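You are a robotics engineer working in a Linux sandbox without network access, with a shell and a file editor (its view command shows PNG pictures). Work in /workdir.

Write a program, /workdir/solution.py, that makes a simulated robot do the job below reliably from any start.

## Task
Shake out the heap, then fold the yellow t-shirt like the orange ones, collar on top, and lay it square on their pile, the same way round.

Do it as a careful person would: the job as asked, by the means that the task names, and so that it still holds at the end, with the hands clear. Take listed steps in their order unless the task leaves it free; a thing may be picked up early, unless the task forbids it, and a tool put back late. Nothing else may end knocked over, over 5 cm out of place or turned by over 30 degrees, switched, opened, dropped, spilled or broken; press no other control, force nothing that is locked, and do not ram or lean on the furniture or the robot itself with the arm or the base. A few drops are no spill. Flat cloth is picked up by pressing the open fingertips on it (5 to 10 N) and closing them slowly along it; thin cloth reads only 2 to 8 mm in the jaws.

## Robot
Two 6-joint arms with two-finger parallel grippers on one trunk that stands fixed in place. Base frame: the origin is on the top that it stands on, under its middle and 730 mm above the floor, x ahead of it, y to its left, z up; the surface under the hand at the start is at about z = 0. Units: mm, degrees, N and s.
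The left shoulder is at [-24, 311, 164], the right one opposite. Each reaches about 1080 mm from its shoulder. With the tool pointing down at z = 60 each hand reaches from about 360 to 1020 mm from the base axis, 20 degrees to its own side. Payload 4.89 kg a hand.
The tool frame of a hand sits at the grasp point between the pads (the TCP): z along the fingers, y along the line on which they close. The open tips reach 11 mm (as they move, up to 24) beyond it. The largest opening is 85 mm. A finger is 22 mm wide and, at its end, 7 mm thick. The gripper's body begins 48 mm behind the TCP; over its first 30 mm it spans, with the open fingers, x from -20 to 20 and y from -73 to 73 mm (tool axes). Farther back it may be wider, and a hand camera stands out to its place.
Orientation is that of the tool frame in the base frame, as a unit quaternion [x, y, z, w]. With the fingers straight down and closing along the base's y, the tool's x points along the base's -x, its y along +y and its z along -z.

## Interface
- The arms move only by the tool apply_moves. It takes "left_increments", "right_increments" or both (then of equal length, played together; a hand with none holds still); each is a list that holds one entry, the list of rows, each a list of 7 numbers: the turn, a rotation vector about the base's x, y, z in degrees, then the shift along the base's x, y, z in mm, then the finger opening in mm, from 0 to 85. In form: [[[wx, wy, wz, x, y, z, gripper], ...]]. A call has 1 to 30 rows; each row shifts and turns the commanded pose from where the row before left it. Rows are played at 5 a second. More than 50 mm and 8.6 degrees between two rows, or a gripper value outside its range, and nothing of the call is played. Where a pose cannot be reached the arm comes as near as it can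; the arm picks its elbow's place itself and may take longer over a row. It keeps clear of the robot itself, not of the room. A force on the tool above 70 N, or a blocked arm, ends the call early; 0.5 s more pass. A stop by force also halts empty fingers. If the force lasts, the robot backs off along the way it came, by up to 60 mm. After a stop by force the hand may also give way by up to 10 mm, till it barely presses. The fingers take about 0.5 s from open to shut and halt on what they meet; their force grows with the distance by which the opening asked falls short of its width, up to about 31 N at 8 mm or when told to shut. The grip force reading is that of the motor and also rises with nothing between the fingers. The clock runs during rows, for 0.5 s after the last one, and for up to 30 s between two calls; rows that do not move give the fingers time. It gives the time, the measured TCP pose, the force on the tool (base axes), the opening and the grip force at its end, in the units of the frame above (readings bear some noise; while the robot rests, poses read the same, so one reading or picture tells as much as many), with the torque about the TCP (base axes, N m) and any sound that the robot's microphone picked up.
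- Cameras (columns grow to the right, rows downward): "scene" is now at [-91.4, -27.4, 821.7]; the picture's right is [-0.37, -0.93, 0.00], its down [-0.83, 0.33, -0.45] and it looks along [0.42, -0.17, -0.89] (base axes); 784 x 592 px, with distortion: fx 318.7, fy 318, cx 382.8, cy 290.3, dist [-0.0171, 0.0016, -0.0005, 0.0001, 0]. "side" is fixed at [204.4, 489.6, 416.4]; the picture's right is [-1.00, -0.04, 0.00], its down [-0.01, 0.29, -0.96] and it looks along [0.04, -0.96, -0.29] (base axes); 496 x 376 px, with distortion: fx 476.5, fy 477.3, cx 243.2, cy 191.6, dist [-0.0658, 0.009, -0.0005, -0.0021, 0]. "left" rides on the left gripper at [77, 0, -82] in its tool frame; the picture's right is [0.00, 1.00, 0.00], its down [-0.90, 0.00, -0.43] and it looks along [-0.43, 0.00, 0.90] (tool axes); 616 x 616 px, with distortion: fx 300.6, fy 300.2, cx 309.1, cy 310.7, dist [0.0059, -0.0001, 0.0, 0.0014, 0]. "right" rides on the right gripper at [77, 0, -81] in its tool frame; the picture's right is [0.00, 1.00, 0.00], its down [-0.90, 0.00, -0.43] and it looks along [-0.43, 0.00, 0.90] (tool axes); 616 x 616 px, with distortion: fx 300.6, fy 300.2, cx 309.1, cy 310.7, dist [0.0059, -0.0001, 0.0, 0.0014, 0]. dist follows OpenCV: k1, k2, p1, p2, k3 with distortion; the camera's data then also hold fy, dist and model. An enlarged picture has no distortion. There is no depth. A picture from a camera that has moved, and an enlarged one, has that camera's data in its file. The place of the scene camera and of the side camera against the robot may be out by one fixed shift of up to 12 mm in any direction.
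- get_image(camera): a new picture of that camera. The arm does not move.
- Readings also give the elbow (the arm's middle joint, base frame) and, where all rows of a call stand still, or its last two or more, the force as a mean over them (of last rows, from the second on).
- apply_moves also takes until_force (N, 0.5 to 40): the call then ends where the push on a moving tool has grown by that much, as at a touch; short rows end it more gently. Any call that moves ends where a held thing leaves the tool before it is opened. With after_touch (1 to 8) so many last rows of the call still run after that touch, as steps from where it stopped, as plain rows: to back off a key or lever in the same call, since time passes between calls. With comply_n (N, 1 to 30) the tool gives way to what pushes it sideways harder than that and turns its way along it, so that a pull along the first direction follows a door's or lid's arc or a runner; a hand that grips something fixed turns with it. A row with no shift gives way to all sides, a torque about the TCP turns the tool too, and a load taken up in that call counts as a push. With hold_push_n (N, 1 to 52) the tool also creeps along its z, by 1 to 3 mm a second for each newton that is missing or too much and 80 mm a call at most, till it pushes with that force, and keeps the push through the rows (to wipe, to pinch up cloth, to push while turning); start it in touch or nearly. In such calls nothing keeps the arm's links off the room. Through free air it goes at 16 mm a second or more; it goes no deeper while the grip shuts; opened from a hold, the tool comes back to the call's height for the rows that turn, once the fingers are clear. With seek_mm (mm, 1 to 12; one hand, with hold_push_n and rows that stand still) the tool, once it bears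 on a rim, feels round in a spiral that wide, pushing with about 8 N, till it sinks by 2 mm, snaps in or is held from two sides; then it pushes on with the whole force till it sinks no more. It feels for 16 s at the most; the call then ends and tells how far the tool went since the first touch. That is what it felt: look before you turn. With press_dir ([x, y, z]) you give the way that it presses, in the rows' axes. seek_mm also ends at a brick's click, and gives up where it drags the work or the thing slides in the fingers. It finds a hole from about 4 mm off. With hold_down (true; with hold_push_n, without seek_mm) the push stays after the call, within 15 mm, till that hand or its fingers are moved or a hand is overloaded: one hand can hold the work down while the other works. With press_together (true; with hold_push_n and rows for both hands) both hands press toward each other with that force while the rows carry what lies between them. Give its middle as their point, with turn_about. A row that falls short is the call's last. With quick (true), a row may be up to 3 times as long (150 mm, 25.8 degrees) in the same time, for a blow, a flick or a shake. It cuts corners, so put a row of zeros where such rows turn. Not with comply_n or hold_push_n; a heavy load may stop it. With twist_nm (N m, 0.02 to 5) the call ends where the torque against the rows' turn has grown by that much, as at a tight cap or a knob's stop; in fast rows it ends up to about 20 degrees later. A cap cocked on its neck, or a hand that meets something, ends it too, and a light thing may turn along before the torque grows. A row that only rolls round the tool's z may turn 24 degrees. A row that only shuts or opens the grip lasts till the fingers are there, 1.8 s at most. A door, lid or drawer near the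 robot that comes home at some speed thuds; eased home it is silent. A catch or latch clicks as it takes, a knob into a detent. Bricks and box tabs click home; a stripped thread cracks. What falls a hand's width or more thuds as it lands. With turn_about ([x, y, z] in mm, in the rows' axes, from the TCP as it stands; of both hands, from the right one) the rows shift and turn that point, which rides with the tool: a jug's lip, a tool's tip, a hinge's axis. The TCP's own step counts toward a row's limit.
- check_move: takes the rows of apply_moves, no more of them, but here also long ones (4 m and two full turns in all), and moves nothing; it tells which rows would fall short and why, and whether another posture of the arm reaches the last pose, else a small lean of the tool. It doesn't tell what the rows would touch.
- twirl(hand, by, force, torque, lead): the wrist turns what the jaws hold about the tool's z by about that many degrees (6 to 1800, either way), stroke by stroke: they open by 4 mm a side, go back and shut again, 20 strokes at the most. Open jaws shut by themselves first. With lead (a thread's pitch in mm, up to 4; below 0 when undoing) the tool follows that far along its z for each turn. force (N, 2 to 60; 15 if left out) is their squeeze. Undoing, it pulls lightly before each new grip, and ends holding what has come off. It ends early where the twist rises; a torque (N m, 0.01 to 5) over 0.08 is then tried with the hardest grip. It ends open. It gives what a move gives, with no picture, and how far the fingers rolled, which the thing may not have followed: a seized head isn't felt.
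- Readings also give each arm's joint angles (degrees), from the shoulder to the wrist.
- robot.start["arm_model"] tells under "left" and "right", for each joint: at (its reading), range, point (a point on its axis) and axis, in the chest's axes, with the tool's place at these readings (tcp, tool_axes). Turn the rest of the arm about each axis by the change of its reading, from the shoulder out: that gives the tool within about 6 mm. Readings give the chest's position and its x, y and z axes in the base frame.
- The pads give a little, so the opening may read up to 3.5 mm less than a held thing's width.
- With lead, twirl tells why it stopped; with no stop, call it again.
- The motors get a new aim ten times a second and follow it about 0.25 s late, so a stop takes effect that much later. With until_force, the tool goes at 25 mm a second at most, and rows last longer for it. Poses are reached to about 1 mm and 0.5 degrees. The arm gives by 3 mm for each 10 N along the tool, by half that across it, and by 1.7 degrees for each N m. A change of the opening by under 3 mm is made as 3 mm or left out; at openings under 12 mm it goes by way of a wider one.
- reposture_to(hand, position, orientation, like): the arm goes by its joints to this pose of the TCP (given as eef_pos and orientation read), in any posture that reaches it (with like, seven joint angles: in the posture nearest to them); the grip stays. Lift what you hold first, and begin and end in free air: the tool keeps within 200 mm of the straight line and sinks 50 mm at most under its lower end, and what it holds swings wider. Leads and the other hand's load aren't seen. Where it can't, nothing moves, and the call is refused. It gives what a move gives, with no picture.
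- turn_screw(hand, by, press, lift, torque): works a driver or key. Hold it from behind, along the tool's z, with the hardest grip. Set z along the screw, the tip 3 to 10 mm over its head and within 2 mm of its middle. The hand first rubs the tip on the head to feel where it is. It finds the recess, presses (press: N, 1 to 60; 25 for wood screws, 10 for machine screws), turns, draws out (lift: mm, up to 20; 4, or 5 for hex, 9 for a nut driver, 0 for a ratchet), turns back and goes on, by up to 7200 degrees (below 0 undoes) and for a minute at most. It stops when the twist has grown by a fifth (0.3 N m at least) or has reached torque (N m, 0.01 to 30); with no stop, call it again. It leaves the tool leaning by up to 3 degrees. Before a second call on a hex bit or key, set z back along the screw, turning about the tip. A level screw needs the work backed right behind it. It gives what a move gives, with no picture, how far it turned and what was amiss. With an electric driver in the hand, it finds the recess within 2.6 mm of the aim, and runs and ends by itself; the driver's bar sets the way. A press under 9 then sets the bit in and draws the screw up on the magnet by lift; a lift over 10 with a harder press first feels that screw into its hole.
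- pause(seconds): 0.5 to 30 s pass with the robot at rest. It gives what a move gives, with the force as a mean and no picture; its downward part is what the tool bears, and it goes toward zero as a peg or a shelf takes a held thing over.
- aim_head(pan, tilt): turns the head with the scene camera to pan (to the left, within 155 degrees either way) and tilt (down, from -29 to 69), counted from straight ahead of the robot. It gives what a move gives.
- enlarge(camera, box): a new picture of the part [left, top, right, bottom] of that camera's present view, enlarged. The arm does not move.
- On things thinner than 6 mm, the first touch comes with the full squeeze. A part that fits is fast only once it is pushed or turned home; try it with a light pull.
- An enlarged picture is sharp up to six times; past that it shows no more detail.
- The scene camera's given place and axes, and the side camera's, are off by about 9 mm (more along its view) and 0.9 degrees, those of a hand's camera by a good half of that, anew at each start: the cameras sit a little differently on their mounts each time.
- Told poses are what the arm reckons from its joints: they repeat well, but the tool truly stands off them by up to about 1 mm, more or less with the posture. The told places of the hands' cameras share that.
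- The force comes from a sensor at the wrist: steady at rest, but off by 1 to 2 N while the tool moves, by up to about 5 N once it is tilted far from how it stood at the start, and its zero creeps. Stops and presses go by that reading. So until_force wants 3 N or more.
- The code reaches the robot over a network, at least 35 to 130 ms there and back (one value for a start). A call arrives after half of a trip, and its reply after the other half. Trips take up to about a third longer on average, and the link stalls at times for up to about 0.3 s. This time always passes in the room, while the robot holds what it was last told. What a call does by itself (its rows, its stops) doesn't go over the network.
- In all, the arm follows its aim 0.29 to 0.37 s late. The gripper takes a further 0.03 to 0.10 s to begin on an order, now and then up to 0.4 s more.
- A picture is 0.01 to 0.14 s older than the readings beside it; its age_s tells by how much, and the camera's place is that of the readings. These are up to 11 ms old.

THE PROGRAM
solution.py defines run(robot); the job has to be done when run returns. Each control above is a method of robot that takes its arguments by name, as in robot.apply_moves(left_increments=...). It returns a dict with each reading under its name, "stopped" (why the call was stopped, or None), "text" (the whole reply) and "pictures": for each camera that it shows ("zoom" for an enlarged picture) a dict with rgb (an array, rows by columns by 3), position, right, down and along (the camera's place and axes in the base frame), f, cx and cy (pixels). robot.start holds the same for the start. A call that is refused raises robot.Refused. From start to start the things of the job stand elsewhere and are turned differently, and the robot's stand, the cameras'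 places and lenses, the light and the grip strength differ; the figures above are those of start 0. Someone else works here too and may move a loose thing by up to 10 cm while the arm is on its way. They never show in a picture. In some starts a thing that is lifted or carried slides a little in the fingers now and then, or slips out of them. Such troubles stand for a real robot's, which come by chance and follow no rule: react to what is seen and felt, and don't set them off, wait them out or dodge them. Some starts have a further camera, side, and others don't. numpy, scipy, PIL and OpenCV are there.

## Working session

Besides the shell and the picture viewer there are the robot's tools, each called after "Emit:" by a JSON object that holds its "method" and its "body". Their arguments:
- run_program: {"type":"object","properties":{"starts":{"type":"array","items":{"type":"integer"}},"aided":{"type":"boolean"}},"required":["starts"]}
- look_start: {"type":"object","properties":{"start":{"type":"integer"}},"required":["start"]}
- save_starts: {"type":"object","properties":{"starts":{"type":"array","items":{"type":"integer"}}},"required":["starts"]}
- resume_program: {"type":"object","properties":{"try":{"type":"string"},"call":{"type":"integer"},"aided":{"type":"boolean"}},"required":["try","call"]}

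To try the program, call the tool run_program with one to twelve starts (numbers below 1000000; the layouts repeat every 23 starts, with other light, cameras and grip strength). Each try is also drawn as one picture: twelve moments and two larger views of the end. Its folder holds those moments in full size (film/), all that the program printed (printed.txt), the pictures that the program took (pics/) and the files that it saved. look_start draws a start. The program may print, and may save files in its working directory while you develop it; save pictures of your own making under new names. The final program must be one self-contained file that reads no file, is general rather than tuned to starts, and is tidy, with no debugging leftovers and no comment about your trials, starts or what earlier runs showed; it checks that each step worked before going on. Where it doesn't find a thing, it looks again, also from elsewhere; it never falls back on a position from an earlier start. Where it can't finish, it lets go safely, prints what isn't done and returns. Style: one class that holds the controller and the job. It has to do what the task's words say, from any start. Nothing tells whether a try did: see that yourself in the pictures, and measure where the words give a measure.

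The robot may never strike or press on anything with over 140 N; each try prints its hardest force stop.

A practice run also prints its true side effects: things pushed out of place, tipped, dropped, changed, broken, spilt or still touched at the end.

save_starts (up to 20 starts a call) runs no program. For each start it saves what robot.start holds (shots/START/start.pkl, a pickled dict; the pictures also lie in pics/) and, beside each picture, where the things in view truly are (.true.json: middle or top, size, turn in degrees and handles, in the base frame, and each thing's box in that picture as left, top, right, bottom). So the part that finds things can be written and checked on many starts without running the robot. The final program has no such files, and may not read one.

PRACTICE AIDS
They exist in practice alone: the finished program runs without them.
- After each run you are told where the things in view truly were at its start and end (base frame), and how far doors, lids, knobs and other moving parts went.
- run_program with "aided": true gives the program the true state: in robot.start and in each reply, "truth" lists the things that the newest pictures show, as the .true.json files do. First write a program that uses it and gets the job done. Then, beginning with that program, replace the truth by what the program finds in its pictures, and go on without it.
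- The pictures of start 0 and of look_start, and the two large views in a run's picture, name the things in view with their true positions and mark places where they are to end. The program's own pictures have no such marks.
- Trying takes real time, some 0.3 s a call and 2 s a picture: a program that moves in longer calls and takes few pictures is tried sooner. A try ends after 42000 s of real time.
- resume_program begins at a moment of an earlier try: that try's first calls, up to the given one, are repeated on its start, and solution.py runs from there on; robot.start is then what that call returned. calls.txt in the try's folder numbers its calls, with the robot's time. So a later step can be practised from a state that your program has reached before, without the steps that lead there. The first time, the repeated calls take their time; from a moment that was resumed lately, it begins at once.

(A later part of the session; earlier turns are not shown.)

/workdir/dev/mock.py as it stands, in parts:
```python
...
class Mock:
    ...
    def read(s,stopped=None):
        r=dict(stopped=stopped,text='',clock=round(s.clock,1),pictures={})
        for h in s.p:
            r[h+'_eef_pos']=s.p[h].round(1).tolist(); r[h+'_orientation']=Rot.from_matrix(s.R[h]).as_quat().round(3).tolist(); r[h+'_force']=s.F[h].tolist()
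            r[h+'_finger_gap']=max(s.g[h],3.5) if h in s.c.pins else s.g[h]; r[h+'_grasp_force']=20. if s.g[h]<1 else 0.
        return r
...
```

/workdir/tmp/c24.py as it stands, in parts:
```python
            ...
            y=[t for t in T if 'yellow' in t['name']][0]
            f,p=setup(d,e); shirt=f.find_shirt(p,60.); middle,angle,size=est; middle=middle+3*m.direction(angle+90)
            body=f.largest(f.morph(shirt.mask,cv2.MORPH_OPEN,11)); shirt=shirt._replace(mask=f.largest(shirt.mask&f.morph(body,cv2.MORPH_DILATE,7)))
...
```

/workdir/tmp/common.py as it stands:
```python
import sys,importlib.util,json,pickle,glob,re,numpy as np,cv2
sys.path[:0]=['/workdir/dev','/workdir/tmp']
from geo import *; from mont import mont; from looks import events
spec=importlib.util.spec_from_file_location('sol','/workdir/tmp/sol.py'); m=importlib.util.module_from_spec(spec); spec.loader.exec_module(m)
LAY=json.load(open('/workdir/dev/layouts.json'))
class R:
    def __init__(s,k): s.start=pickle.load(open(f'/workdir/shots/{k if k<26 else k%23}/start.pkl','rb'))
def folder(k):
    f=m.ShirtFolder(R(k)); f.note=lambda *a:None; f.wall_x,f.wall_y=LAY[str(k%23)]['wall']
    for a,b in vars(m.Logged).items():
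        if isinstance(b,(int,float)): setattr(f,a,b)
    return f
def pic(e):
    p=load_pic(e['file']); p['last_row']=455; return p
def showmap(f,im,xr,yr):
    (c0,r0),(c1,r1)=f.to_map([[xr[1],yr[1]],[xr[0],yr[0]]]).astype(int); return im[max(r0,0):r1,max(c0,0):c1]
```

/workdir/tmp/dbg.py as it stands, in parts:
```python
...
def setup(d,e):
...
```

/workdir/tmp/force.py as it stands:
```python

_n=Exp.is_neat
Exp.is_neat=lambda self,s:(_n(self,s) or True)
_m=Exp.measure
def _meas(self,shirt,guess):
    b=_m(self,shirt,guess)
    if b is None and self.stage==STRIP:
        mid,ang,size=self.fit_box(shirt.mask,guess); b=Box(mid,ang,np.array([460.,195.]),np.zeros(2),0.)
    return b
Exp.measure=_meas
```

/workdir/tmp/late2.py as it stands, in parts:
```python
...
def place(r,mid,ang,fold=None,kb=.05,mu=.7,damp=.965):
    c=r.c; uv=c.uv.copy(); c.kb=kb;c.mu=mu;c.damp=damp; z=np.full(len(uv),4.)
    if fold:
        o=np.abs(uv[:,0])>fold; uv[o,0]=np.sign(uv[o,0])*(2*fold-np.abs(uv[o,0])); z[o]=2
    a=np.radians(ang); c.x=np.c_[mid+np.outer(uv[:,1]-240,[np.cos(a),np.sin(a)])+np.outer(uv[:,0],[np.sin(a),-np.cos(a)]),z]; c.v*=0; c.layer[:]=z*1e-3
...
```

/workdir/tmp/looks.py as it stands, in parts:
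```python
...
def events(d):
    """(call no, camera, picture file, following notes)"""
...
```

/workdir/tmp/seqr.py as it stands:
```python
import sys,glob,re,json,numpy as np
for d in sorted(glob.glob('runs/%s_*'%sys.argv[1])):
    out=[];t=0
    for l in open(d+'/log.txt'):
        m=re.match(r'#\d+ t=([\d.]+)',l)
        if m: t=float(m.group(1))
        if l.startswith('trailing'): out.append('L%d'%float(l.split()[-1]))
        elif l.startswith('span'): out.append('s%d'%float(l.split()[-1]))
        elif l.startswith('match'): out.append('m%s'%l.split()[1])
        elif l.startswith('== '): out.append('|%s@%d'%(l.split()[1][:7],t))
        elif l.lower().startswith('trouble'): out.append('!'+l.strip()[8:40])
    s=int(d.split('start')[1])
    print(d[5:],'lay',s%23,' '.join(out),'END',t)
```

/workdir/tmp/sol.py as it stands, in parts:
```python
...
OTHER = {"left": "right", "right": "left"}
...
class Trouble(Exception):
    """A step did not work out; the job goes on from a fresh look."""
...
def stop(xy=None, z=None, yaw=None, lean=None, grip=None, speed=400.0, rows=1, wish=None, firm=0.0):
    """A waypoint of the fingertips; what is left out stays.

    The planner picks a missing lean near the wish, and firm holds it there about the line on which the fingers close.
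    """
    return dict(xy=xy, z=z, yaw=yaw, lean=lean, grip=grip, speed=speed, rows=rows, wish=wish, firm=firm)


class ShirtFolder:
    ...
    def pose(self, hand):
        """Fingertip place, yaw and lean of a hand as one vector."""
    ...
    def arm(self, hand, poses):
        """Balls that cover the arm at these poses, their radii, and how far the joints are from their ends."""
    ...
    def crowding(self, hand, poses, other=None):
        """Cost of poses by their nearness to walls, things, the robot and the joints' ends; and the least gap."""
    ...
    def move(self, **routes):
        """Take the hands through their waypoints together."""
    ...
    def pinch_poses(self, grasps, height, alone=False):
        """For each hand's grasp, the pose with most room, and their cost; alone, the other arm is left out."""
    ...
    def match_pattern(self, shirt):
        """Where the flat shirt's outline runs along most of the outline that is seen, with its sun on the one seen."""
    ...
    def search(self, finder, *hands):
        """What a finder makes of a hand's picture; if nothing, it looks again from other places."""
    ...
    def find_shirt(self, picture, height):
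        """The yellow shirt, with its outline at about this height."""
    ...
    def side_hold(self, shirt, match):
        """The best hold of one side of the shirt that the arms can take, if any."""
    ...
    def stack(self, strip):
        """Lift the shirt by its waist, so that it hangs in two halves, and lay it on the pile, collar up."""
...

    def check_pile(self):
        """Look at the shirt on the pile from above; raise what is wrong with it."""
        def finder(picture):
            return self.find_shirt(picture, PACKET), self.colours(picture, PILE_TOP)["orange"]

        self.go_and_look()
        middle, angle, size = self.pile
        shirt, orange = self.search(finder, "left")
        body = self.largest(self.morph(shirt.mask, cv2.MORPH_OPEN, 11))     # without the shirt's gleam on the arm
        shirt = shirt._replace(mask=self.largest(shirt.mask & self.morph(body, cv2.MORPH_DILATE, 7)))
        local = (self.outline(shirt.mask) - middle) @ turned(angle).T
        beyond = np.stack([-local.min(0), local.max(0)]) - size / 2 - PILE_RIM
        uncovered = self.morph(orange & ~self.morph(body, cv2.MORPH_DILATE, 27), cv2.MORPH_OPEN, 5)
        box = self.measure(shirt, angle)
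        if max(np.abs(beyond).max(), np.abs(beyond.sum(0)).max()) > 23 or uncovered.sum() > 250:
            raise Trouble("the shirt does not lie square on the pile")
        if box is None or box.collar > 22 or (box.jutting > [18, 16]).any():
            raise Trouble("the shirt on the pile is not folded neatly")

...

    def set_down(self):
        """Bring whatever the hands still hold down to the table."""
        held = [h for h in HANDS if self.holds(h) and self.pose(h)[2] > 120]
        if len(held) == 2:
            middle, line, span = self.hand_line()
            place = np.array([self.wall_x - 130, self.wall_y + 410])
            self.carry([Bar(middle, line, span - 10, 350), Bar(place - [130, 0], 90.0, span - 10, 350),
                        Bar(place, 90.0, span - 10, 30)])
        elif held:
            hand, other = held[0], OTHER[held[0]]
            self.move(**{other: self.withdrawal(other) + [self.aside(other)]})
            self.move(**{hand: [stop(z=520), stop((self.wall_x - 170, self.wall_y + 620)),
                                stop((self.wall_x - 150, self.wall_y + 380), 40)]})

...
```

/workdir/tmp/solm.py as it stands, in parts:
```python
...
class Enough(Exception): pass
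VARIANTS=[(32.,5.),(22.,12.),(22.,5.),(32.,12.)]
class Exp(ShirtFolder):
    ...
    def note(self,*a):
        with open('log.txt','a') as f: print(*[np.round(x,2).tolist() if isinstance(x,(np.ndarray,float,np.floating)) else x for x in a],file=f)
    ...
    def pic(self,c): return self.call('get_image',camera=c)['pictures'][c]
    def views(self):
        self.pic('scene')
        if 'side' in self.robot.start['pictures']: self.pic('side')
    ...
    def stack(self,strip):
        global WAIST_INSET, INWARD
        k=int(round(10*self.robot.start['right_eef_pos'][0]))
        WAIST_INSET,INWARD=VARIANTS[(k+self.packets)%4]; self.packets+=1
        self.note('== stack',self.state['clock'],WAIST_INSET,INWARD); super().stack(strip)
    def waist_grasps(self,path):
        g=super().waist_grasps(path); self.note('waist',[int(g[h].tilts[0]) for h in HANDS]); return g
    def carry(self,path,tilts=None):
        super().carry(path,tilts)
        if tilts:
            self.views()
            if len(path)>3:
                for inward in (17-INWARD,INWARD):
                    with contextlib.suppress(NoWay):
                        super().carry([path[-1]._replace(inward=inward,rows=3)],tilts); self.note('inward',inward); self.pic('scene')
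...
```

```bash
cd /workdir; python3 - <<'E'
s=open('dev/w1.py').read()
def rep(a,b):
    global s
    assert s.count(a)==1,(s.count(a),a); s=s.replace(a,b)
rep("VARIANTS=[(32.,5.),(22.,12.),(22.,5.),(32.,12.)]","VARIANTS=[(15.,5.),(22.,-3.)]")
rep('''        global WAIST_INSET, INWARD
        k=int(round(10*self.robot.start['right_eef_pos'][0]))
        WAIST_INSET,INWARD=VARIANTS[(k+self.packets)%4]; self.packets+=1
        self.note('== stack',self.state['clock'],WAIST_INSET,INWARD); super().stack(strip)
''','''        self.note('== stack',self.state['clock'],INWARD,TAPER); super().stack(strip)
    def vary(self):
        global INWARD, TAPER
        k=int(self.robot.start['pictures']['left']['rgb'].sum())
        INWARD,TAPER=VARIANTS[(k+self.packets)%2]; self.packets+=1
    def survey(self):
        self.vary(); super().survey()
''')
i=s.index("            if len(path)>3:"); j=s.index("    def set_down")
s=s[:i]+'''    def check_pile(self):
        self.note('== check_pile',self.state['clock']); self.note('after pat'); self.views(); self.vary()
        try:
            super().check_pile(); self.note('accepted')
        finally:
            p=self.pose('left')
            for shift in((0,-130,0),(40,-130,-100),(40,0,-100)):
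                with contextlib.suppress(Trouble):
                    q=p[:3]+shift; self.move(left=[stop(q[:2],q[2],wish=p[4:6],speed=650)]); self.pic('left'); self.note('stereo',*shift)
        if self.state['clock']<205: raise Trouble('FORCED redo')
'''+s[j:]
open('dev/w2.py','w').write(s)
E
cat dev/final.py dev/w2.py > tmp/sol.py; cat tmp/sol.py tmp/force.py > tmp/solm.py
cat > tmp/gapwho.py <<'E'
exec(open('/workdir/tmp/lay.py').read().split("    g=lambda")[0]+'''
    for h in m.HANDS:
        g=f.crowding(h,Q[h][:,:6],Q[m.OTHER[h]][:,:6])[1]; a=f.crowding(h,Q[h][:,:6])[1]; b,r_,_=f.arm(h,Q[h][:,:6])
        print(k,h,'min',g.min().round(),'row',g.argmin(),'alone',a.min().round(),'wall',(f.wall_x-b[:,:17,0]-r_[:17]).min().round())
''')
E
python3 tmp/gapwho.py dev/final.py "[1,11,18]"
(timeout 500 python3 dev/runmock.py tmp/solm.py 2 4 > tmp/m_a.txt 2>&1 &) ; timeout 500 python3 dev/runmock.py tmp/solm.py 9 5 > tmp/m_b.txt 2>&1; sleep 10; cat tmp/m_a.txt tmp/m_b.txt; for s in 2 4 5 9; do echo $s; grep -E "== (st|ch)|stereo|pat|accepted|Error" tmp/mock$s/log.txt | tr '\n' ';'; echo; done
```

```text
1 left min 17.0 row 5 alone 17.0 wall 17.0
1 right min 20.0 row 0 alone 20.0 wall 175.0
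11 left min 20.0 row 0 alone 57.0 wall 57.0
11 right min 7.0 row 0 alone 7.0 wall 207.0
18 left min 20.0 row 0 alone 57.0 wall 57.0
18 right min 6.0 row 0 alone 6.0 wall 213.0
2 Going on from a fresh look: the shirt on the pile is not folded neatly.
Going on from a fresh look: the shirt does not lie square on the pile.
cap 355.9
   real 32 clock 356
4 Going on from a fresh look: the shirt stays tangled.
Going on from a fresh look: the shirt does not lie square on the pile.
cap 269.2
   real 24 clock 269
9 Going on from a fresh look: the shirt on the pile is not folded neatly.
cap 307.9
   real 28 clock 308
5 Going on from a fresh look: the shirt on the pile is not folded neatly.
cap 252.3
   real 25 clock 252
2
== stack 100.0 22.0 -3.0;== check_pile 118.4;after pat;stereo 0 -130 0;stereo 40 -130 -100;stereo 40 0 -100;== stack 330.9 15.0 5.0;== check_pile 349.3;after pat;stereo 0 -130 0;stereo 40 -130 -100;stereo 40 0 -100;
4
== stack 244.4 22.0 -3.0;== check_pile 262.6;after pat;stereo 0 -130 0;stereo 40 -130 -100;stereo 40 0 -100;
5
== stack 227.3 22.0 -3.0;== check_pile 245.7;after pat;stereo 0 -130 0;stereo 40 -130 -100;stereo 40 0 -100;
9
== stack 156.0 15.0 5.0;== check_pile 174.4;after pat;stereo 0 -130 0;stereo 40 -130 -100;stereo 40 0 -100;
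```

```bash
cd /workdir/tmp; sleep 75; cat > h24.py <<'E'
from dbg import *
for d in sorted(glob.glob('/workdir/runs/024_*')):
    for e in events(d):
        n=' '.join(e['notes'])
        if e['file'] and 'hold' in n and e['cam']=='right':
            f,p=setup(d,e); f.state['left_eef_pos']=[f.pile[0][0]+30,f.pile[0][1]-35,454]; shirt=f.find_shirt(p,4.); match=f.match_pattern(shirt); h=f.side_hold(shirt,match)
            old=re.search(r'hold (\(.*?\)|None)',n).group(1); new=h and (h.on_line,h.way,round(h.grasps['left'].turn))
            if old=='None' or not h or eval(old)[:2]!=new[:2] or abs(eval(old)[2]-new[2])>8: print(d[-10:],round(e['t']),round(match['score']),old,'->',new,h and [g.place.round().tolist() for g in h.grasps.values()],h and round(f.pinch_poses(h.grasps,0.)[1]))
E
python3 h24.py
```

```text
_start1013 102 576 None -> None None None
start12033 63 483 None -> None None None
_start2050 82 463 None -> None None None
24_start47 137 674 None -> (False, 1, -14) [[333.0, 30.0], [423.0, -325.0]] 135
24_start50 100 679 None -> None None None
24_start50 166 644 None -> (False, 1, 4) [[471.0, 50.0], [445.0, -364.0]] 1133
24_start50 206 509 None -> None None None
```

```bash
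cd /workdir; cp tmp/sol.py solution.py
```

```text
(no output)
```

Emit:
{"method": "run_program", "body": {"starts": [70,73,96,93,57,59,65,67,69,71,55,68], "aided": true}}

```text
start 70: the program ran to its end; ended at 292 s after 123 calls; force stops 0; side effects: child tee is still touched; picture: runs/025_start70/film.png
truly, at the start (base frame, mm): yellow t-shirt middle [113.0, -169.0, 35.0], its own corners (two of the hem, then the upper outer ends) [[108.0, -250.0, 2.0], [90.0, -174.0, 1.0], [211.0, -152.0, 1.0], [40.0, -230.0, 3.0]], the middle of its top edge [166.0, -78.0, 2.0], 17% lying open; blue shorts middle [352.0, 283.0, 33.0], its own corners (two of the hem, then the upper outer ends) [[404.0, 274.0, 1.0], [399.0, 391.0, 1.0], [291.0, 405.0, 3.0], [264.0, 256.0, 3.0]], the middle of its top edge [336.0, 361.0, 1.0], 18% lying open
truly, at the end (base frame, mm): yellow t-shirt middle [344.0, -381.0, 16.0], its own corners (two of the hem, then the upper outer ends) [[416.0, -368.0, 15.0], [407.0, -132.0, 26.0], [354.0, -247.0, 1.0], [417.0, -591.0, 9.0]], the middle of its top edge [272.0, -475.0, 2.0], 35% lying open; blue shorts middle [352.0, 283.0, 33.0], its own corners (two of the hem, then the upper outer ends) [[404.0, 274.0, 1.0], [399.0, 391.0, 1.0], [291.0, 405.0, 3.0], [264.0, 256.0, 3.0]], the middle of its top edge [336.0, 361.0, 1.0], 18% lying open; folded orange t-shirt middle [69.0, 198.0, 37.0], turned -92.0 degrees
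cap 292.1

start 73: the program ran to its end; ended at 270 s after 108 calls; force stops 0; side effects: none; picture: runs/025_start73/film.png
truly, at the start (base frame, mm): yellow t-shirt middle [113.0, -169.0, 35.0], its own corners (two of the hem, then the upper outer ends) [[109.0, -250.0, 2.0], [90.0, -174.0, 1.0], [211.0, -152.0, 1.0], [40.0, -230.0, 3.0]], the middle of its top edge [166.0, -78.0, 2.0], 17% lying open; blue shorts middle [352.0, 283.0, 33.0], its own corners (two of the hem, then the upper outer ends) [[404.0, 274.0, 1.0], [399.0, 391.0, 1.0], [291.0, 406.0, 3.0], [264.0, 256.0, 3.0]], the middle of its top edge [335.0, 361.0, 1.0], 18% lying open; folded orange t-shirt middle [75.0, 197.0, 37.0], turned -91.0 degrees
truly, at the end (base frame, mm): yellow t-shirt middle [299.0, -197.0, 7.0], its own corners (two of the hem, then the upper outer ends) [[460.0, 41.0, 12.0], [163.0, 55.0, 2.0], [219.0, -314.0, 3.0], [392.0, -337.0, 20.0]], the middle of its top edge [300.0, -385.0, 4.0], 75% lying open; folded orange t-shirt middle [87.0, 197.0, 37.0], turned -89.0 degrees; folded orange t-shirt middle [85.0, 189.0, 16.0], turned -91.0 degrees
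Going on from a fresh look: the left hand holds no cloth.
cap 269.1

start 96: the program ran to its end; ended at 331 s after 162 calls; force stops 0; side effects: none; picture: runs/025_start96/film.png
truly, at the start (base frame, mm): yellow t-shirt middle [113.0, -169.0, 35.0], its own corners (two of the hem, then the upper outer ends) [[109.0, -250.0, 2.0], [90.0, -174.0, 1.0], [211.0, -152.0, 1.0], [40.0, -230.0, 3.0]], the middle of its top edge [166.0, -78.0, 2.0], 17% lying open; blue shorts middle [352.0, 283.0, 33.0], its own corners (two of the hem, then the upper outer ends) [[404.0, 274.0, 1.0], [399.0, 391.0, 1.0], [291.0, 406.0, 3.0], [264.0, 256.0, 3.0]], the middle of its top edge [335.0, 361.0, 1.0], 18% lying open
truly, at the end (base frame, mm): yellow t-shirt middle [69.0, 192.0, 61.0], its own corners (two of the hem, then the upper outer ends) [[183.0, 240.0, 56.0], [169.0, 100.0, 61.0], [113.0, 190.0, 52.0], [127.0, 175.0, 60.0]], the middle of its top edge [182.0, 177.0, 52.0], 28% lying open; folded orange t-shirt middle [75.0, 197.0, 37.0], turned -91.0 degrees; folded orange t-shirt middle [73.0, 187.0, 16.0], turned -94.0 degrees; laundry board middle [74.0, 190.0, 3.0], turned -92.0 degrees; blue shorts middle [352.0, 283.0, 33.0], its own corners (two of the hem, then the upper outer ends) [[404.0, 274.0, 1.0], [399.0, 391.0, 1.0], [291.0, 406.0, 3.0], [264.0, 256.0, 3.0]], the middle of its top edge [335.0, 361.0, 1.0], 18% lying open
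Going on from a fresh look: FORCED redo.
end 330.9

start 93: the program ran to its end; ended at 310 s after 151 calls; force stops 0; side effects: none; picture: runs/025_start93/film.png
truly, at the start (base frame, mm): yellow t-shirt middle [113.0, -169.0, 35.0], its own corners (two of the hem, then the upper outer ends) [[109.0, -250.0, 2.0], [90.0, -174.0, 1.0], [211.0, -152.0, 1.0], [40.0, -230.0, 3.0]], the middle of its top edge [166.0, -78.0, 2.0], 17% lying open
truly, at the end (base frame, mm): yellow t-shirt middle [311.0, -151.0, 7.0], its own corners (two of the hem, then the upper outer ends) [[345.0, 93.0, 2.0], [254.0, 108.0, 2.0], [372.0, -254.0, 1.0], [247.0, -277.0, 8.0]], the middle of its top edge [321.0, -371.0, 2.0], 51% lying open; folded orange t-shirt middle [66.0, 189.0, 37.0], turned -94.0 degrees; folded orange t-shirt middle [64.0, 177.0, 16.0], turned -97.0 degrees
cap 309.6

start 57: the program ran to its end; ended at 337 s after 153 calls; force stops 0; side effects: none; picture: runs/025_start57/film.png
truly, at the start (base frame, mm): yellow t-shirt middle [233.0, -187.0, 35.0], its own corners (two of the hem, then the upper outer ends) [[238.0, -106.0, 2.0], [256.0, -182.0, 1.0], [135.0, -204.0, 1.0], [306.0, -126.0, 3.0]], the middle of its top edge [180.0, -278.0, 2.0], 17% lying open; blue shorts middle [452.0, 283.0, 33.0], its own corners (two of the hem, then the upper outer ends) [[504.0, 274.0, 1.0], [499.0, 391.0, 1.0], [391.0, 406.0, 3.0], [364.0, 256.0, 3.0]], the middle of its top edge [435.0, 361.0, 1.0], 18% lying open
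truly, at the end (base frame, mm): yellow t-shirt middle [133.0, 213.0, 61.0], its own corners (two of the hem, then the upper outer ends) [[234.0, 239.0, 63.0], [245.0, 187.0, 59.0], [199.0, 222.0, 69.0], [176.0, 237.0, 56.0]], the middle of its top edge [249.0, 211.0, 53.0], 28% lying open; folded orange t-shirt middle [138.0, 208.0, 37.0], turned -86.0 degrees; folded orange t-shirt middle [139.0, 202.0, 16.0], turned -89.0 degrees; laundry board middle [139.0, 201.0, 3.0], turned -87.0 degrees; blue shorts middle [452.0, 283.0, 33.0], its own corners (two of the hem, then the upper outer ends) [[504.0, 274.0, 1.0], [499.0, 391.0, 1.0], [391.0, 406.0, 3.0], [364.0, 256.0, 3.0]], the middle of its top edge [435.0, 361.0, 1.0], 18% lying open
Going on from a fresh look: FORCED redo.
end 336.9

start 59: the program ran to its end; ended at 263 s after 129 calls; force stops 0; side effects: none; picture: runs/025_start59/film.png
truly, at the start (base frame, mm): yellow t-shirt middle [233.0, -87.0, 35.0], its own corners (two of the hem, then the upper outer ends) [[238.0, -6.0, 2.0], [256.0, -82.0, 1.0], [135.0, -104.0, 1.0], [306.0, -26.0, 3.0]], the middle of its top edge [180.0, -178.0, 2.0], 17% lying open; blue shorts middle [452.0, 383.0, 33.0], its own corners (two of the hem, then the upper outer ends) [[504.0, 374.0, 1.0], [499.0, 491.0, 1.0], [391.0, 505.0, 3.0], [364.0, 356.0, 3.0]], the middle of its top edge [436.0, 461.0, 1.0], 18% lying open; folded orange t-shirt middle [147.0, 211.0, 37.0], turned -86.0 degrees
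truly, at the end (base frame, mm): yellow t-shirt middle [142.0, 204.0, 61.0], its own corners (two of the hem, then the upper outer ends) [[257.0, 307.0, 44.0], [244.0, 137.0, 49.0], [201.0, 206.0, 61.0], [180.0, 235.0, 53.0]], the middle of its top edge [262.0, 227.0, 51.0], 30% lying open; folded orange t-shirt middle [147.0, 211.0, 37.0], turned -86.0 degrees; folded orange t-shirt middle [148.0, 205.0, 16.0], turned -89.0 degrees
Going on from a fresh look: the shirt on the pile is not folded neatly.
cap 262.5

start 65: the program ran to its end; ended at 287 s after 141 calls; force stops 0; side effects: none; picture: runs/025_start65/film.png
truly, at the start (base frame, mm): yellow t-shirt middle [233.0, -187.0, 35.0], its own corners (two of the hem, then the upper outer ends) [[238.0, -106.0, 2.0], [256.0, -182.0, 1.0], [135.0, -204.0, 1.0], [306.0, -126.0, 3.0]], the middle of its top edge [180.0, -278.0, 2.0], 17% lying open; blue shorts middle [452.0, 283.0, 33.0], its own corners (two of the hem, then the upper outer ends) [[504.0, 274.0, 1.0], [499.0, 391.0, 1.0], [391.0, 406.0, 3.0], [364.0, 256.0, 3.0]], the middle of its top edge [435.0, 361.0, 1.0], 18% lying open
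truly, at the end (base frame, mm): yellow t-shirt middle [373.0, -197.0, 10.0], its own corners (two of the hem, then the upper outer ends) [[450.0, 28.0, 2.0], [282.0, 23.0, 17.0], [440.0, -319.0, 14.0], [342.0, -241.0, 1.0]], the middle of its top edge [360.0, -392.0, 3.0], 46% lying open; folded orange t-shirt middle [146.0, 212.0, 37.0], turned -86.0 degrees; folded orange t-shirt middle [146.0, 206.0, 16.0], turned -89.0 degrees
cap 287.0

start 67: the program ran to its end; ended at 207 s after 94 calls; force stops 0; side effects: none; picture: runs/025_start67/film.png
truly, at the start (base frame, mm): yellow t-shirt middle [213.0, -69.0, 35.0], its own corners (two of the hem, then the upper outer ends) [[209.0, -150.0, 2.0], [190.0, -74.0, 1.0], [311.0, -52.0, 1.0], [140.0, -130.0, 3.0]], the middle of its top edge [266.0, 22.0, 2.0], 17% lying open
truly, at the end (base frame, mm): yellow t-shirt middle [153.0, 202.0, 60.0], its own corners (two of the hem, then the upper outer ends) [[262.0, 233.0, 59.0], [268.0, 110.0, 62.0], [202.0, 227.0, 72.0], [203.0, 223.0, 54.0]], the middle of its top edge [274.0, 189.0, 52.0], 28% lying open; folded orange t-shirt middle [160.0, 201.0, 37.0], turned -91.0 degrees; folded orange t-shirt middle [158.0, 191.0, 16.0], turned -93.0 degrees; laundry board middle [159.0, 194.0, 3.0], turned -92.0 degrees; blue shorts middle [452.0, 383.0, 33.0], its own corners (two of the hem, then the upper outer ends) [[504.0, 374.0, 1.0], [499.0, 491.0, 1.0], [391.0, 506.0, 3.0], [364.0, 356.0, 3.0]], the middle of its top edge [435.0, 461.0, 1.0], 18% lying open
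end 207.1

start 69: the program ran to its end; ended at 245 s after 108 calls; force stops 0; side effects: none; picture: runs/025_start69/film.png
truly, at the start (base frame, mm): yellow t-shirt middle [283.0, -137.0, 35.0], its own corners (two of the hem, then the upper outer ends) [[288.0, -56.0, 2.0], [306.0, -132.0, 1.0], [185.0, -153.0, 1.0], [356.0, -76.0, 3.0]], the middle of its top edge [230.0, -228.0, 2.0], 17% lying open; folded orange t-shirt middle [248.0, 127.0, 37.0], turned -88.0 degrees
truly, at the end (base frame, mm): yellow t-shirt middle [237.0, 126.0, 61.0], its own corners (two of the hem, then the upper outer ends) [[363.0, 192.0, 65.0], [353.0, 108.0, 59.0], [286.0, 125.0, 53.0], [264.0, 63.0, 65.0]], the middle of its top edge [357.0, 128.0, 54.0], 26% lying open; folded orange t-shirt middle [248.0, 127.0, 37.0], turned -88.0 degrees; folded orange t-shirt middle [246.0, 119.0, 16.0], turned -90.0 degrees; laundry board middle [247.0, 120.0, 3.0], turned -89.0 degrees; blue shorts middle [502.0, 333.0, 33.0], its own corners (two of the hem, then the upper outer ends) [[554.0, 324.0, 1.0], [549.0, 441.0, 1.0], [441.0, 456.0, 3.0], [414.0, 306.0, 3.0]], the middle of its top edge [485.0, 411.0, 1.0], 18% lying open
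end 244.6

start 71: the program ran to its end; ended at 296 s after 131 calls; force stops 0; side effects: none; picture: runs/025_start71/film.png
truly, at the start (base frame, mm): yellow t-shirt middle [263.0, -119.0, 35.0], its own corners (two of the hem, then the upper outer ends) [[259.0, -200.0, 2.0], [240.0, -124.0, 1.0], [361.0, -102.0, 1.0], [190.0, -180.0, 3.0]], the middle of its top edge [316.0, -28.0, 1.0], 17% lying open; folded orange t-shirt middle [274.0, 109.0, 37.0], turned -88.0 degrees; blue shorts middle [502.0, 333.0, 33.0], its own corners (two of the hem, then the upper outer ends) [[554.0, 324.0, 1.0], [549.0, 441.0, 1.0], [441.0, 456.0, 3.0], [414.0, 306.0, 3.0]], the middle of its top edge [485.0, 411.0, 1.0], 18% lying open; folded orange t-shirt middle [272.0, 102.0, 16.0], turned -90.0 degrees
truly, at the end (base frame, mm): yellow t-shirt middle [268.0, 102.0, 63.0], its own corners (two of the hem, then the upper outer ends) [[379.0, 169.0, 52.0], [365.0, 21.0, 54.0], [310.0, 136.0, 76.0], [308.0, 105.0, 53.0]], the middle of its top edge [379.0, 105.0, 49.0], 27% lying open; folded orange t-shirt middle [274.0, 109.0, 37.0], turned -88.0 degrees; folded orange t-shirt middle [272.0, 102.0, 16.0], turned -90.0 degrees; laundry board middle [273.0, 103.0, 3.0], turned -89.0 degrees; blue shorts middle [502.0, 333.0, 33.0], its own corners (two of the hem, then the upper outer ends) [[554.0, 324.0, 1.0], [549.0, 441.0, 1.0], [441.0, 456.0, 3.0], [414.0, 306.0, 3.0]], the middle of its top edge [485.0, 411.0, 1.0], 18% lying open
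end 295.8

start 55: the program ran to its end; ended at 338 s after 150 calls; force stops 0; side effects: none; picture: runs/025_start55/film.png
truly, at the start (base frame, mm): yellow t-shirt middle [283.0, -137.0, 35.0], its own corners (two of the hem, then the upper outer ends) [[288.0, -56.0, 2.0], [306.0, -132.0, 1.0], [185.0, -153.0, 1.0], [356.0, -76.0, 3.0]], the middle of its top edge [230.0, -228.0, 2.0], 17% lying open; blue shorts middle [502.0, 333.0, 33.0], its own corners (two of the hem, then the upper outer ends) [[554.0, 324.0, 1.0], [549.0, 441.0, 1.0], [441.0, 456.0, 3.0], [414.0, 306.0, 3.0]], the middle of its top edge [485.0, 411.0, 1.0], 18% lying open
truly, at the end (base frame, mm): yellow t-shirt middle [221.0, 212.0, 61.0], its own corners (two of the hem, then the upper outer ends) [[319.0, 287.0, 55.0], [351.0, 175.0, 58.0], [243.0, 271.0, 61.0], [288.0, 214.0, 52.0]], the middle of its top edge [336.0, 233.0, 52.0], 27% lying open; folded orange t-shirt middle [226.0, 205.0, 37.0], turned -75.0 degrees; folded orange t-shirt middle [229.0, 204.0, 16.0], turned -78.0 degrees; laundry board middle [227.0, 198.0, 3.0], turned -77.0 degrees; blue shorts middle [502.0, 333.0, 33.0], its own corners (two of the hem, then the upper outer ends) [[554.0, 324.0, 1.0], [549.0, 441.0, 1.0], [441.0, 456.0, 3.0], [414.0, 306.0, 3.0]], the middle of its top edge [485.0, 411.0, 1.0], 18% lying open
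end 337.4

start 68: the program ran to its end; ended at 258 s after 109 calls; force stops 0; side effects: none; picture: runs/025_start68/film.png
truly, at the start (base frame, mm): yellow t-shirt middle [283.0, -87.0, 35.0], its own corners (two of the hem, then the upper outer ends) [[288.0, -6.0, 2.0], [306.0, -82.0, 1.0], [185.0, -103.0, 1.0], [356.0, -26.0, 3.0]], the middle of its top edge [230.0, -178.0, 2.0], 17% lying open; blue shorts middle [502.0, 383.0, 33.0], its own corners (two of the hem, then the upper outer ends) [[554.0, 374.0, 1.0], [549.0, 491.0, 1.0], [441.0, 506.0, 3.0], [414.0, 356.0, 3.0]], the middle of its top edge [485.0, 461.0, 1.0], 18% lying open; folded orange t-shirt middle [219.0, 180.0, 37.0], turned -81.0 degrees
truly, at the end (base frame, mm): yellow t-shirt middle [214.0, 182.0, 59.0], its own corners (two of the hem, then the upper outer ends) [[321.0, 274.0, 57.0], [328.0, 164.0, 61.0], [287.0, 177.0, 66.0], [259.0, 148.0, 79.0]], the middle of its top edge [333.0, 196.0, 53.0], 28% lying open; folded orange t-shirt middle [219.0, 180.0, 37.0], turned -81.0 degrees; folded orange t-shirt middle [222.0, 178.0, 16.0], turned -83.0 degrees; laundry board middle [219.0, 173.0, 3.0], turned -82.0 degrees
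end 258.1
```

```bash
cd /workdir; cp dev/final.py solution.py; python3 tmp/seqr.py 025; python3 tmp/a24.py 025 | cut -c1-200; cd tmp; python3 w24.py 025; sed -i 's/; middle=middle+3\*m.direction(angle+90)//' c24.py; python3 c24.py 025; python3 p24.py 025
```

```text
025_start55 lay 9 m227 |shake_o@14 L301 L487 |spread@57 s532 m1092 |spread@83 s354 m825 |spread@105 s338 m926 |spread@124 s362 m905 |spread@155 s380 m942 |shake_o@169 L510 |spread@197 s531 m722 |spread@223 s430 m913 |fold_si@250 s455 |unfold@263 |spread@270 s461 m900 |fold_si@294 s455 |stack@305 |check_p@331 END 337.4
025_start57 lay 11 m234 |shake_o@14 L95 L496 |spread@67 s524 m514 |spread@91 s381 m662 |spread@116 s390 m1018 |fold_si@139 s439 |stack@150 |check_p@176 |set_dow@183 m403 |shake_o@184 L479 L512 |spread@245 s542 m980 |spread@270 s385 m924 |fold_si@295 s442 |stack@308 |check_p@330 END 336.9
025_start59 lay 13 m238 |shake_o@14 L281 L483 |spread@54 s529 m1075 |spread@78 s379 m963 |spread@105 s362 m1107 |fold_si@129 s453 |unfold@141 |spread@153 s458 m1010 |fold_si@175 s449 |unfold@187 |spread@199 s466 m985 |fold_si@219 s457 |stack@231 |check_p@253 |set_dow@261 m425 END 262.5
025_start65 lay 19 m232 |shake_o@16 L312 L474 L496 |spread@74 s547 m775 |spread@95 s397 m1015 |fold_si@125 s449 |unfold@136 |spread@157 s481 m876 |fold_si@181 s464 |unfold@194 |spread@201 s450 m928 |spread@223 s407 m502 |spread@249 s409 m856 |fold_si@275 s454 m329 END 287.0
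025_start67 lay 21 m233 |shake_o@15 L438 L426 L442 L419 L494 |spread@113 s544 m1003 |spread@139 s394 m942 |fold_si@162 s446 |stack@174 |check_p@197 END 207.1
025_start68 lay 22 m247 |shake_o@16 L456 L463 L453 L456 |spread@100 s478 m337 |shake_o@113 L460 L534 |spread@162 s580 m952 |spread@190 s392 m973 |fold_si@216 s453 |stack@229 |check_p@250 END 258.1
025_start69 lay 0 m236 |shake_o@15 L458 L440 L478 |spread@81 s497 m323 |shake_o@94 L520 |spread@130 s558 m847 |spread@157 s399 m826 |spread@180 s404 m1157 |fold_si@200 s457 |stack@212 |check_p@235 END 244.6
025_start70 lay 1 m191 |shake_o@17 L303 L488 |spread@56 s525 m451 |spread@75 s363 m538 |shake_o@88 L526 |spread@117 s552 m563 |spread@144 s363 m561 |spread@170 s359 m630 |spread@193 s369 m612 |spread@212 s360 m685 |shake_o@224 L458 L466 L452 END 292.1
025_start71 lay 2 m238 |shake_o@14 L385 L434 L526 |spread@75 s551 m867 |spread@102 s417 m1215 |fold_si@128 s454 |unfold@140 |spread@150 s448 m970 |fold_si@182 s446 |unfold@193 |spread@204 s460 m983 |spread@230 s413 m979 |fold_si@255 s463 |stack@267 |check_p@289 END 295.8
025_start73 lay 4 m200 |shake_o@15 L333 L522 |spread@68 s575 m521 |spread@94 s379 m615 |set_dow@126 m564 |shake_o@128 L487 |spread@156 s511 m662 |spread@181 s402 m635 |spread@205 s389 m729 |spread@234 s393 m706 |spread@257 s393 m602 END 269.1
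025_start93 lay 1 m206 |shake_o@17 L311 L503 |spread@56 s509 m265 |shake_o@68 L473 L522 |spread@109 s546 m447 |spread@133 s340 m557 |spread@152 s324 m721 |spread@169 s333 m639 |spread@188 s337 m638 |shake_o@199 L520 |spread@220 s554 m473 |spread@243 s368 m607 |spread@261 s452 m564 |spread@279 s404 m849 |fold_si@298 s453 END 309.6
025_start96 lay 4 m200 |shake_o@16 L345 L493 |spread@56 s538 m456 |spread@79 s390 m592 |fold_si@102 s459 |unfold@114 |spread@121 s461 m838 |fold_si@146 s453 |stack@157 |check_p@179 |set_dow@186 m350 |shake_o@187 L479 L488 |spread@245 s515 m939 |spread@268 s393 m818 |fold_si@291 s457 |stack@304 |check_p@323 END 330.9
025_start55 stack 305.8 15.0 5.0
   hang    across -85 96 w 181 along 122 235 top 293 hem [-44, 56] neck [184, 12] C 
   pat     across -102 108 w 210 along -115 108 top 89 hem [-61, 55] neck [113, -1] C [(-111, 105, 65), (-115, -83, 61), (97, -102, 54), (108, 108, 54)]
025_start57 stack 150.8 15.0 5.0
   hang    across -88 96 w 184 along 129 223 top 292 hem [-16, 64] neck [184, 12] C 
   pat     across -94 119 w 213 along -114 112 top 94 hem [-31, 68] neck [116, 8] C [(-114, 90, 71), (-109, -94, 64), (111, -71, 85), (112, 119, 56)]
025_start57 stack 308.5 22.0 -3.0
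   hang    across -98 92 w 190 along 111 233 top 294 hem [-24, 20] neck [186, -1] C 
   pat     across -118 108 w 226 along -113 101 top 85 hem [-28, 24] neck [111, -5] C [(-107, 108, 79), (-113, -95, 57), (97, -118, 49), (101, 108, 58)]
025_start59 stack 231.8 22.0 -3.0
   hang    across -98 111 w 209 along 116 231 top 295 hem [-71, 74] neck [215, 19] C 
   pat     across -122 109 w 231 along -108 112 top 87 hem [-81, 88] neck [116, 8] C [(-108, 108, 59), (-107, -102, 59), (98, -122, 64), (112, 109, 47)]
025_start67 stack 174.8 22.0 -3.0
   hang    across -86 91 w 177 along 114 232 top 294 hem [-63, 21] neck [186, 5] C 
   pat     across -99 100 w 199 along -114 110 top 88 hem [-89, 34] neck [114, -10] C [(-114, -90, 64), (106, -99, 58), (110, 100, 44), (-113, 100, 60)]
025_start68 stack 229.0 22.0 -3.0
   hang    across -100 81 w 181 along 121 229 top 297 hem [-14, 54] neck [195, -4] C 
   pat     across -101 116 w 217 along -115 107 top 83 hem [-33, 77] neck [115, -2] C [(-115, 98, 66), (-115, -101, 57), (107, -92, 49), (104, 116, 48)]
025_start69 stack 212.9 22.0 -3.0
   hang    across -72 83 w 155 along 109 220 top 296 hem [-19, 56] neck [169, 8] C 
   pat     across -99 99 w 198 along -123 112 top 84 hem [-23, 61] neck [109, -3] C [(-108, 99, 57), (-123, -99, 61), (102, -93, 64), (112, 94, 49)]
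025_start71 stack 267.3 22.0 -3.0
   hang    across -97 89 w 186 along 96 210 top 293 hem [-73, 62] neck [192, -1] C 
   pat     across -110 98 w 208 along -116 110 top 87 hem [-91, 56] neck [105, -8] C [(-110, 98, 66), (-116, -99, 63), (110, -110, 60), (93, 97, 49)]
025_start96 stack 157.6 22.0 -3.0
   hang    across -82 89 w 171 along 122 215 top 292 hem [-40, 15] neck [204, -3] C 
   pat     across -90 95 w 185 along -115 118 top 82 hem [-48, 21] neck [115, -6] C [(-115, -90, 62), (118, -87, 48), (104, 94, 73), (-114, 95, 59)]
025_start96 stack 304.0 15.0 5.0
   hang    across -92 88 w 180 along 123 227 top 293 hem [-62, 49] neck [188, 2] C 
   pat     across -111 100 w 211 along -117 106 top 87 hem [-95, 45] neck [107, -18] C [(-117, -108, 63), (93, -111, 62), (106, 90, 49), (-108, 100, 69)]
    55 15.0 5.0 way -1 strip [190, 188, 186, 186, 186, 186] top 32.0 packet [214, 209, 201, 195] d [24, 21, 15, 9] hemgap 86->116 sleeves 130->66 top 89.0
    57 15.0 5.0 way 1 strip [184, 186, 188, 187, 187, 200] top 26.0 packet [206, 202, 191, 192] d [22, 16, 3, 5] hemgap 91->98 sleeves 123->73 top 94.0
    57 22.0 -3.0 way -1 strip [198, 196, 200, 202, 202, 196] top 29.0 packet [229, 219, 209, 205] d [31, 23, 9, 3] hemgap 79->51 sleeves 94->-13 top 85.0
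    59 22.0 -3.0 way -1 strip [193, 197, 202, 213, 231, 223] top 30.0 packet [227, 215, 217, 214] d [34, 18, 15, 1] hemgap 204->168 sleeves 78->-30 top 87.0
    67 22.0 -3.0 way -1 strip [192, 196, 196, 202, 202, 206] top 28.0 packet [212, 212, 210, 209] d [20, 16, 14, 7] hemgap 91->122 sleeves 111->3 top 88.0
    68 22.0 -3.0 way 1 strip [186, 194, 198, 196, 202, 210] top 22.0 packet [215, 212, 206, 200] d [29, 18, 8, 4] hemgap 94->109 sleeves 113->23 top 83.0
    69 22.0 -3.0 way 1 strip [190, 192, 190, 192, 196, 202] top 26.0 packet [192, 192, 190, 192] d [2, 0, 0, 0] hemgap 90->83 sleeves 126->61 top 84.0
    71 22.0 -3.0 way -1 strip [185, 189, 197, 210, 217, 217] top 29.0 packet [202, 200, 198, 204] d [17, 11, 1, -6] hemgap 114->147 sleeves 105->30 top 87.0
    96 22.0 -3.0 way -1 strip [194, 194, 196, 196, 198, 198] top 24.0 packet [199, 201, 197, 195] d [5, 7, 1, -1] hemgap 77->67 sleeves 114->32 top 82.0
    96 15.0 5.0 way 1 strip [194, 202, 200, 202, 190, 190] top 29.0 packet [221, 215, 211, 209] d [27, 13, 11, 7] hemgap 111->140 sleeves 92->14 top 87.0
    55 ends [-4, 12] sides [-5, 3] true [-6, 0] sum [9, -2] true -6 jut [13, 7] collar 6 true -1 turn -1 corners [-1, 11, 7, 12] top 89.0
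    57 ends [-6, 18] sides [-14, 8] true [-14, 11] sum [11, -6] true -3 jut [15, 8] collar 2 true 8 turn 3 corners [0, 10, 10, 7] top 94.0
    57 ends [-4, 6] sides [6, 8] true [11, 1] sum [2, 14] true 11 jut [16, 10] collar 4 true -5 turn 0 corners [10, 8, 1, 13] top 85.0
    59 ends [-5, 13] sides [14, 3] true [15, 2] sum [8, 17] true 17 jut [20, 12] collar 27 true 8 turn -1 corners [7, 3, 7, 12] top 87.0
    67 ends [-7, 5] sides [0, 2] true [-8, -7] sum [-2, 2] true -16 jut [11, 3] collar 6 true -10 turn -2 corners [15, 11, 6, 12] top 88.0
    68 ends [-3, 9] sides [-9, 7] true [-6, 9] sum [5, -2] true 2 jut [13, 7] collar 9 true -2 turn 1 corners [7, 9, 10, 6] top 83.0
    69 ends [1, 8] sides [-9, -10] true [-9, -9] sum [8, -19] true -17 jut [14, 3] collar 2 true -3 turn -2 corners [7, 12, 9, 2] top 84.0
    71 ends [-2, 4] sides [4, -3] true [2, -10] sum [2, 1] true -7 jut [13, 8] collar 8 true -8 turn -1 corners [13, -1, 5, 10] top 87.0
    96 ends [-4, 6] sides [-4, -6] true [-17, -12] sum [2, -10] true -30 jut [8, 4] collar 2 true -6 turn -2 corners [10, 13, 9, 8] top 82.0
    96 ends [-4, 8] sides [8, -1] true [4, -7] sum [4, 7] true -3 jut [15, 6] collar 9 true -18 turn -2 corners [10, 11, 9, 4] top 87.0
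```

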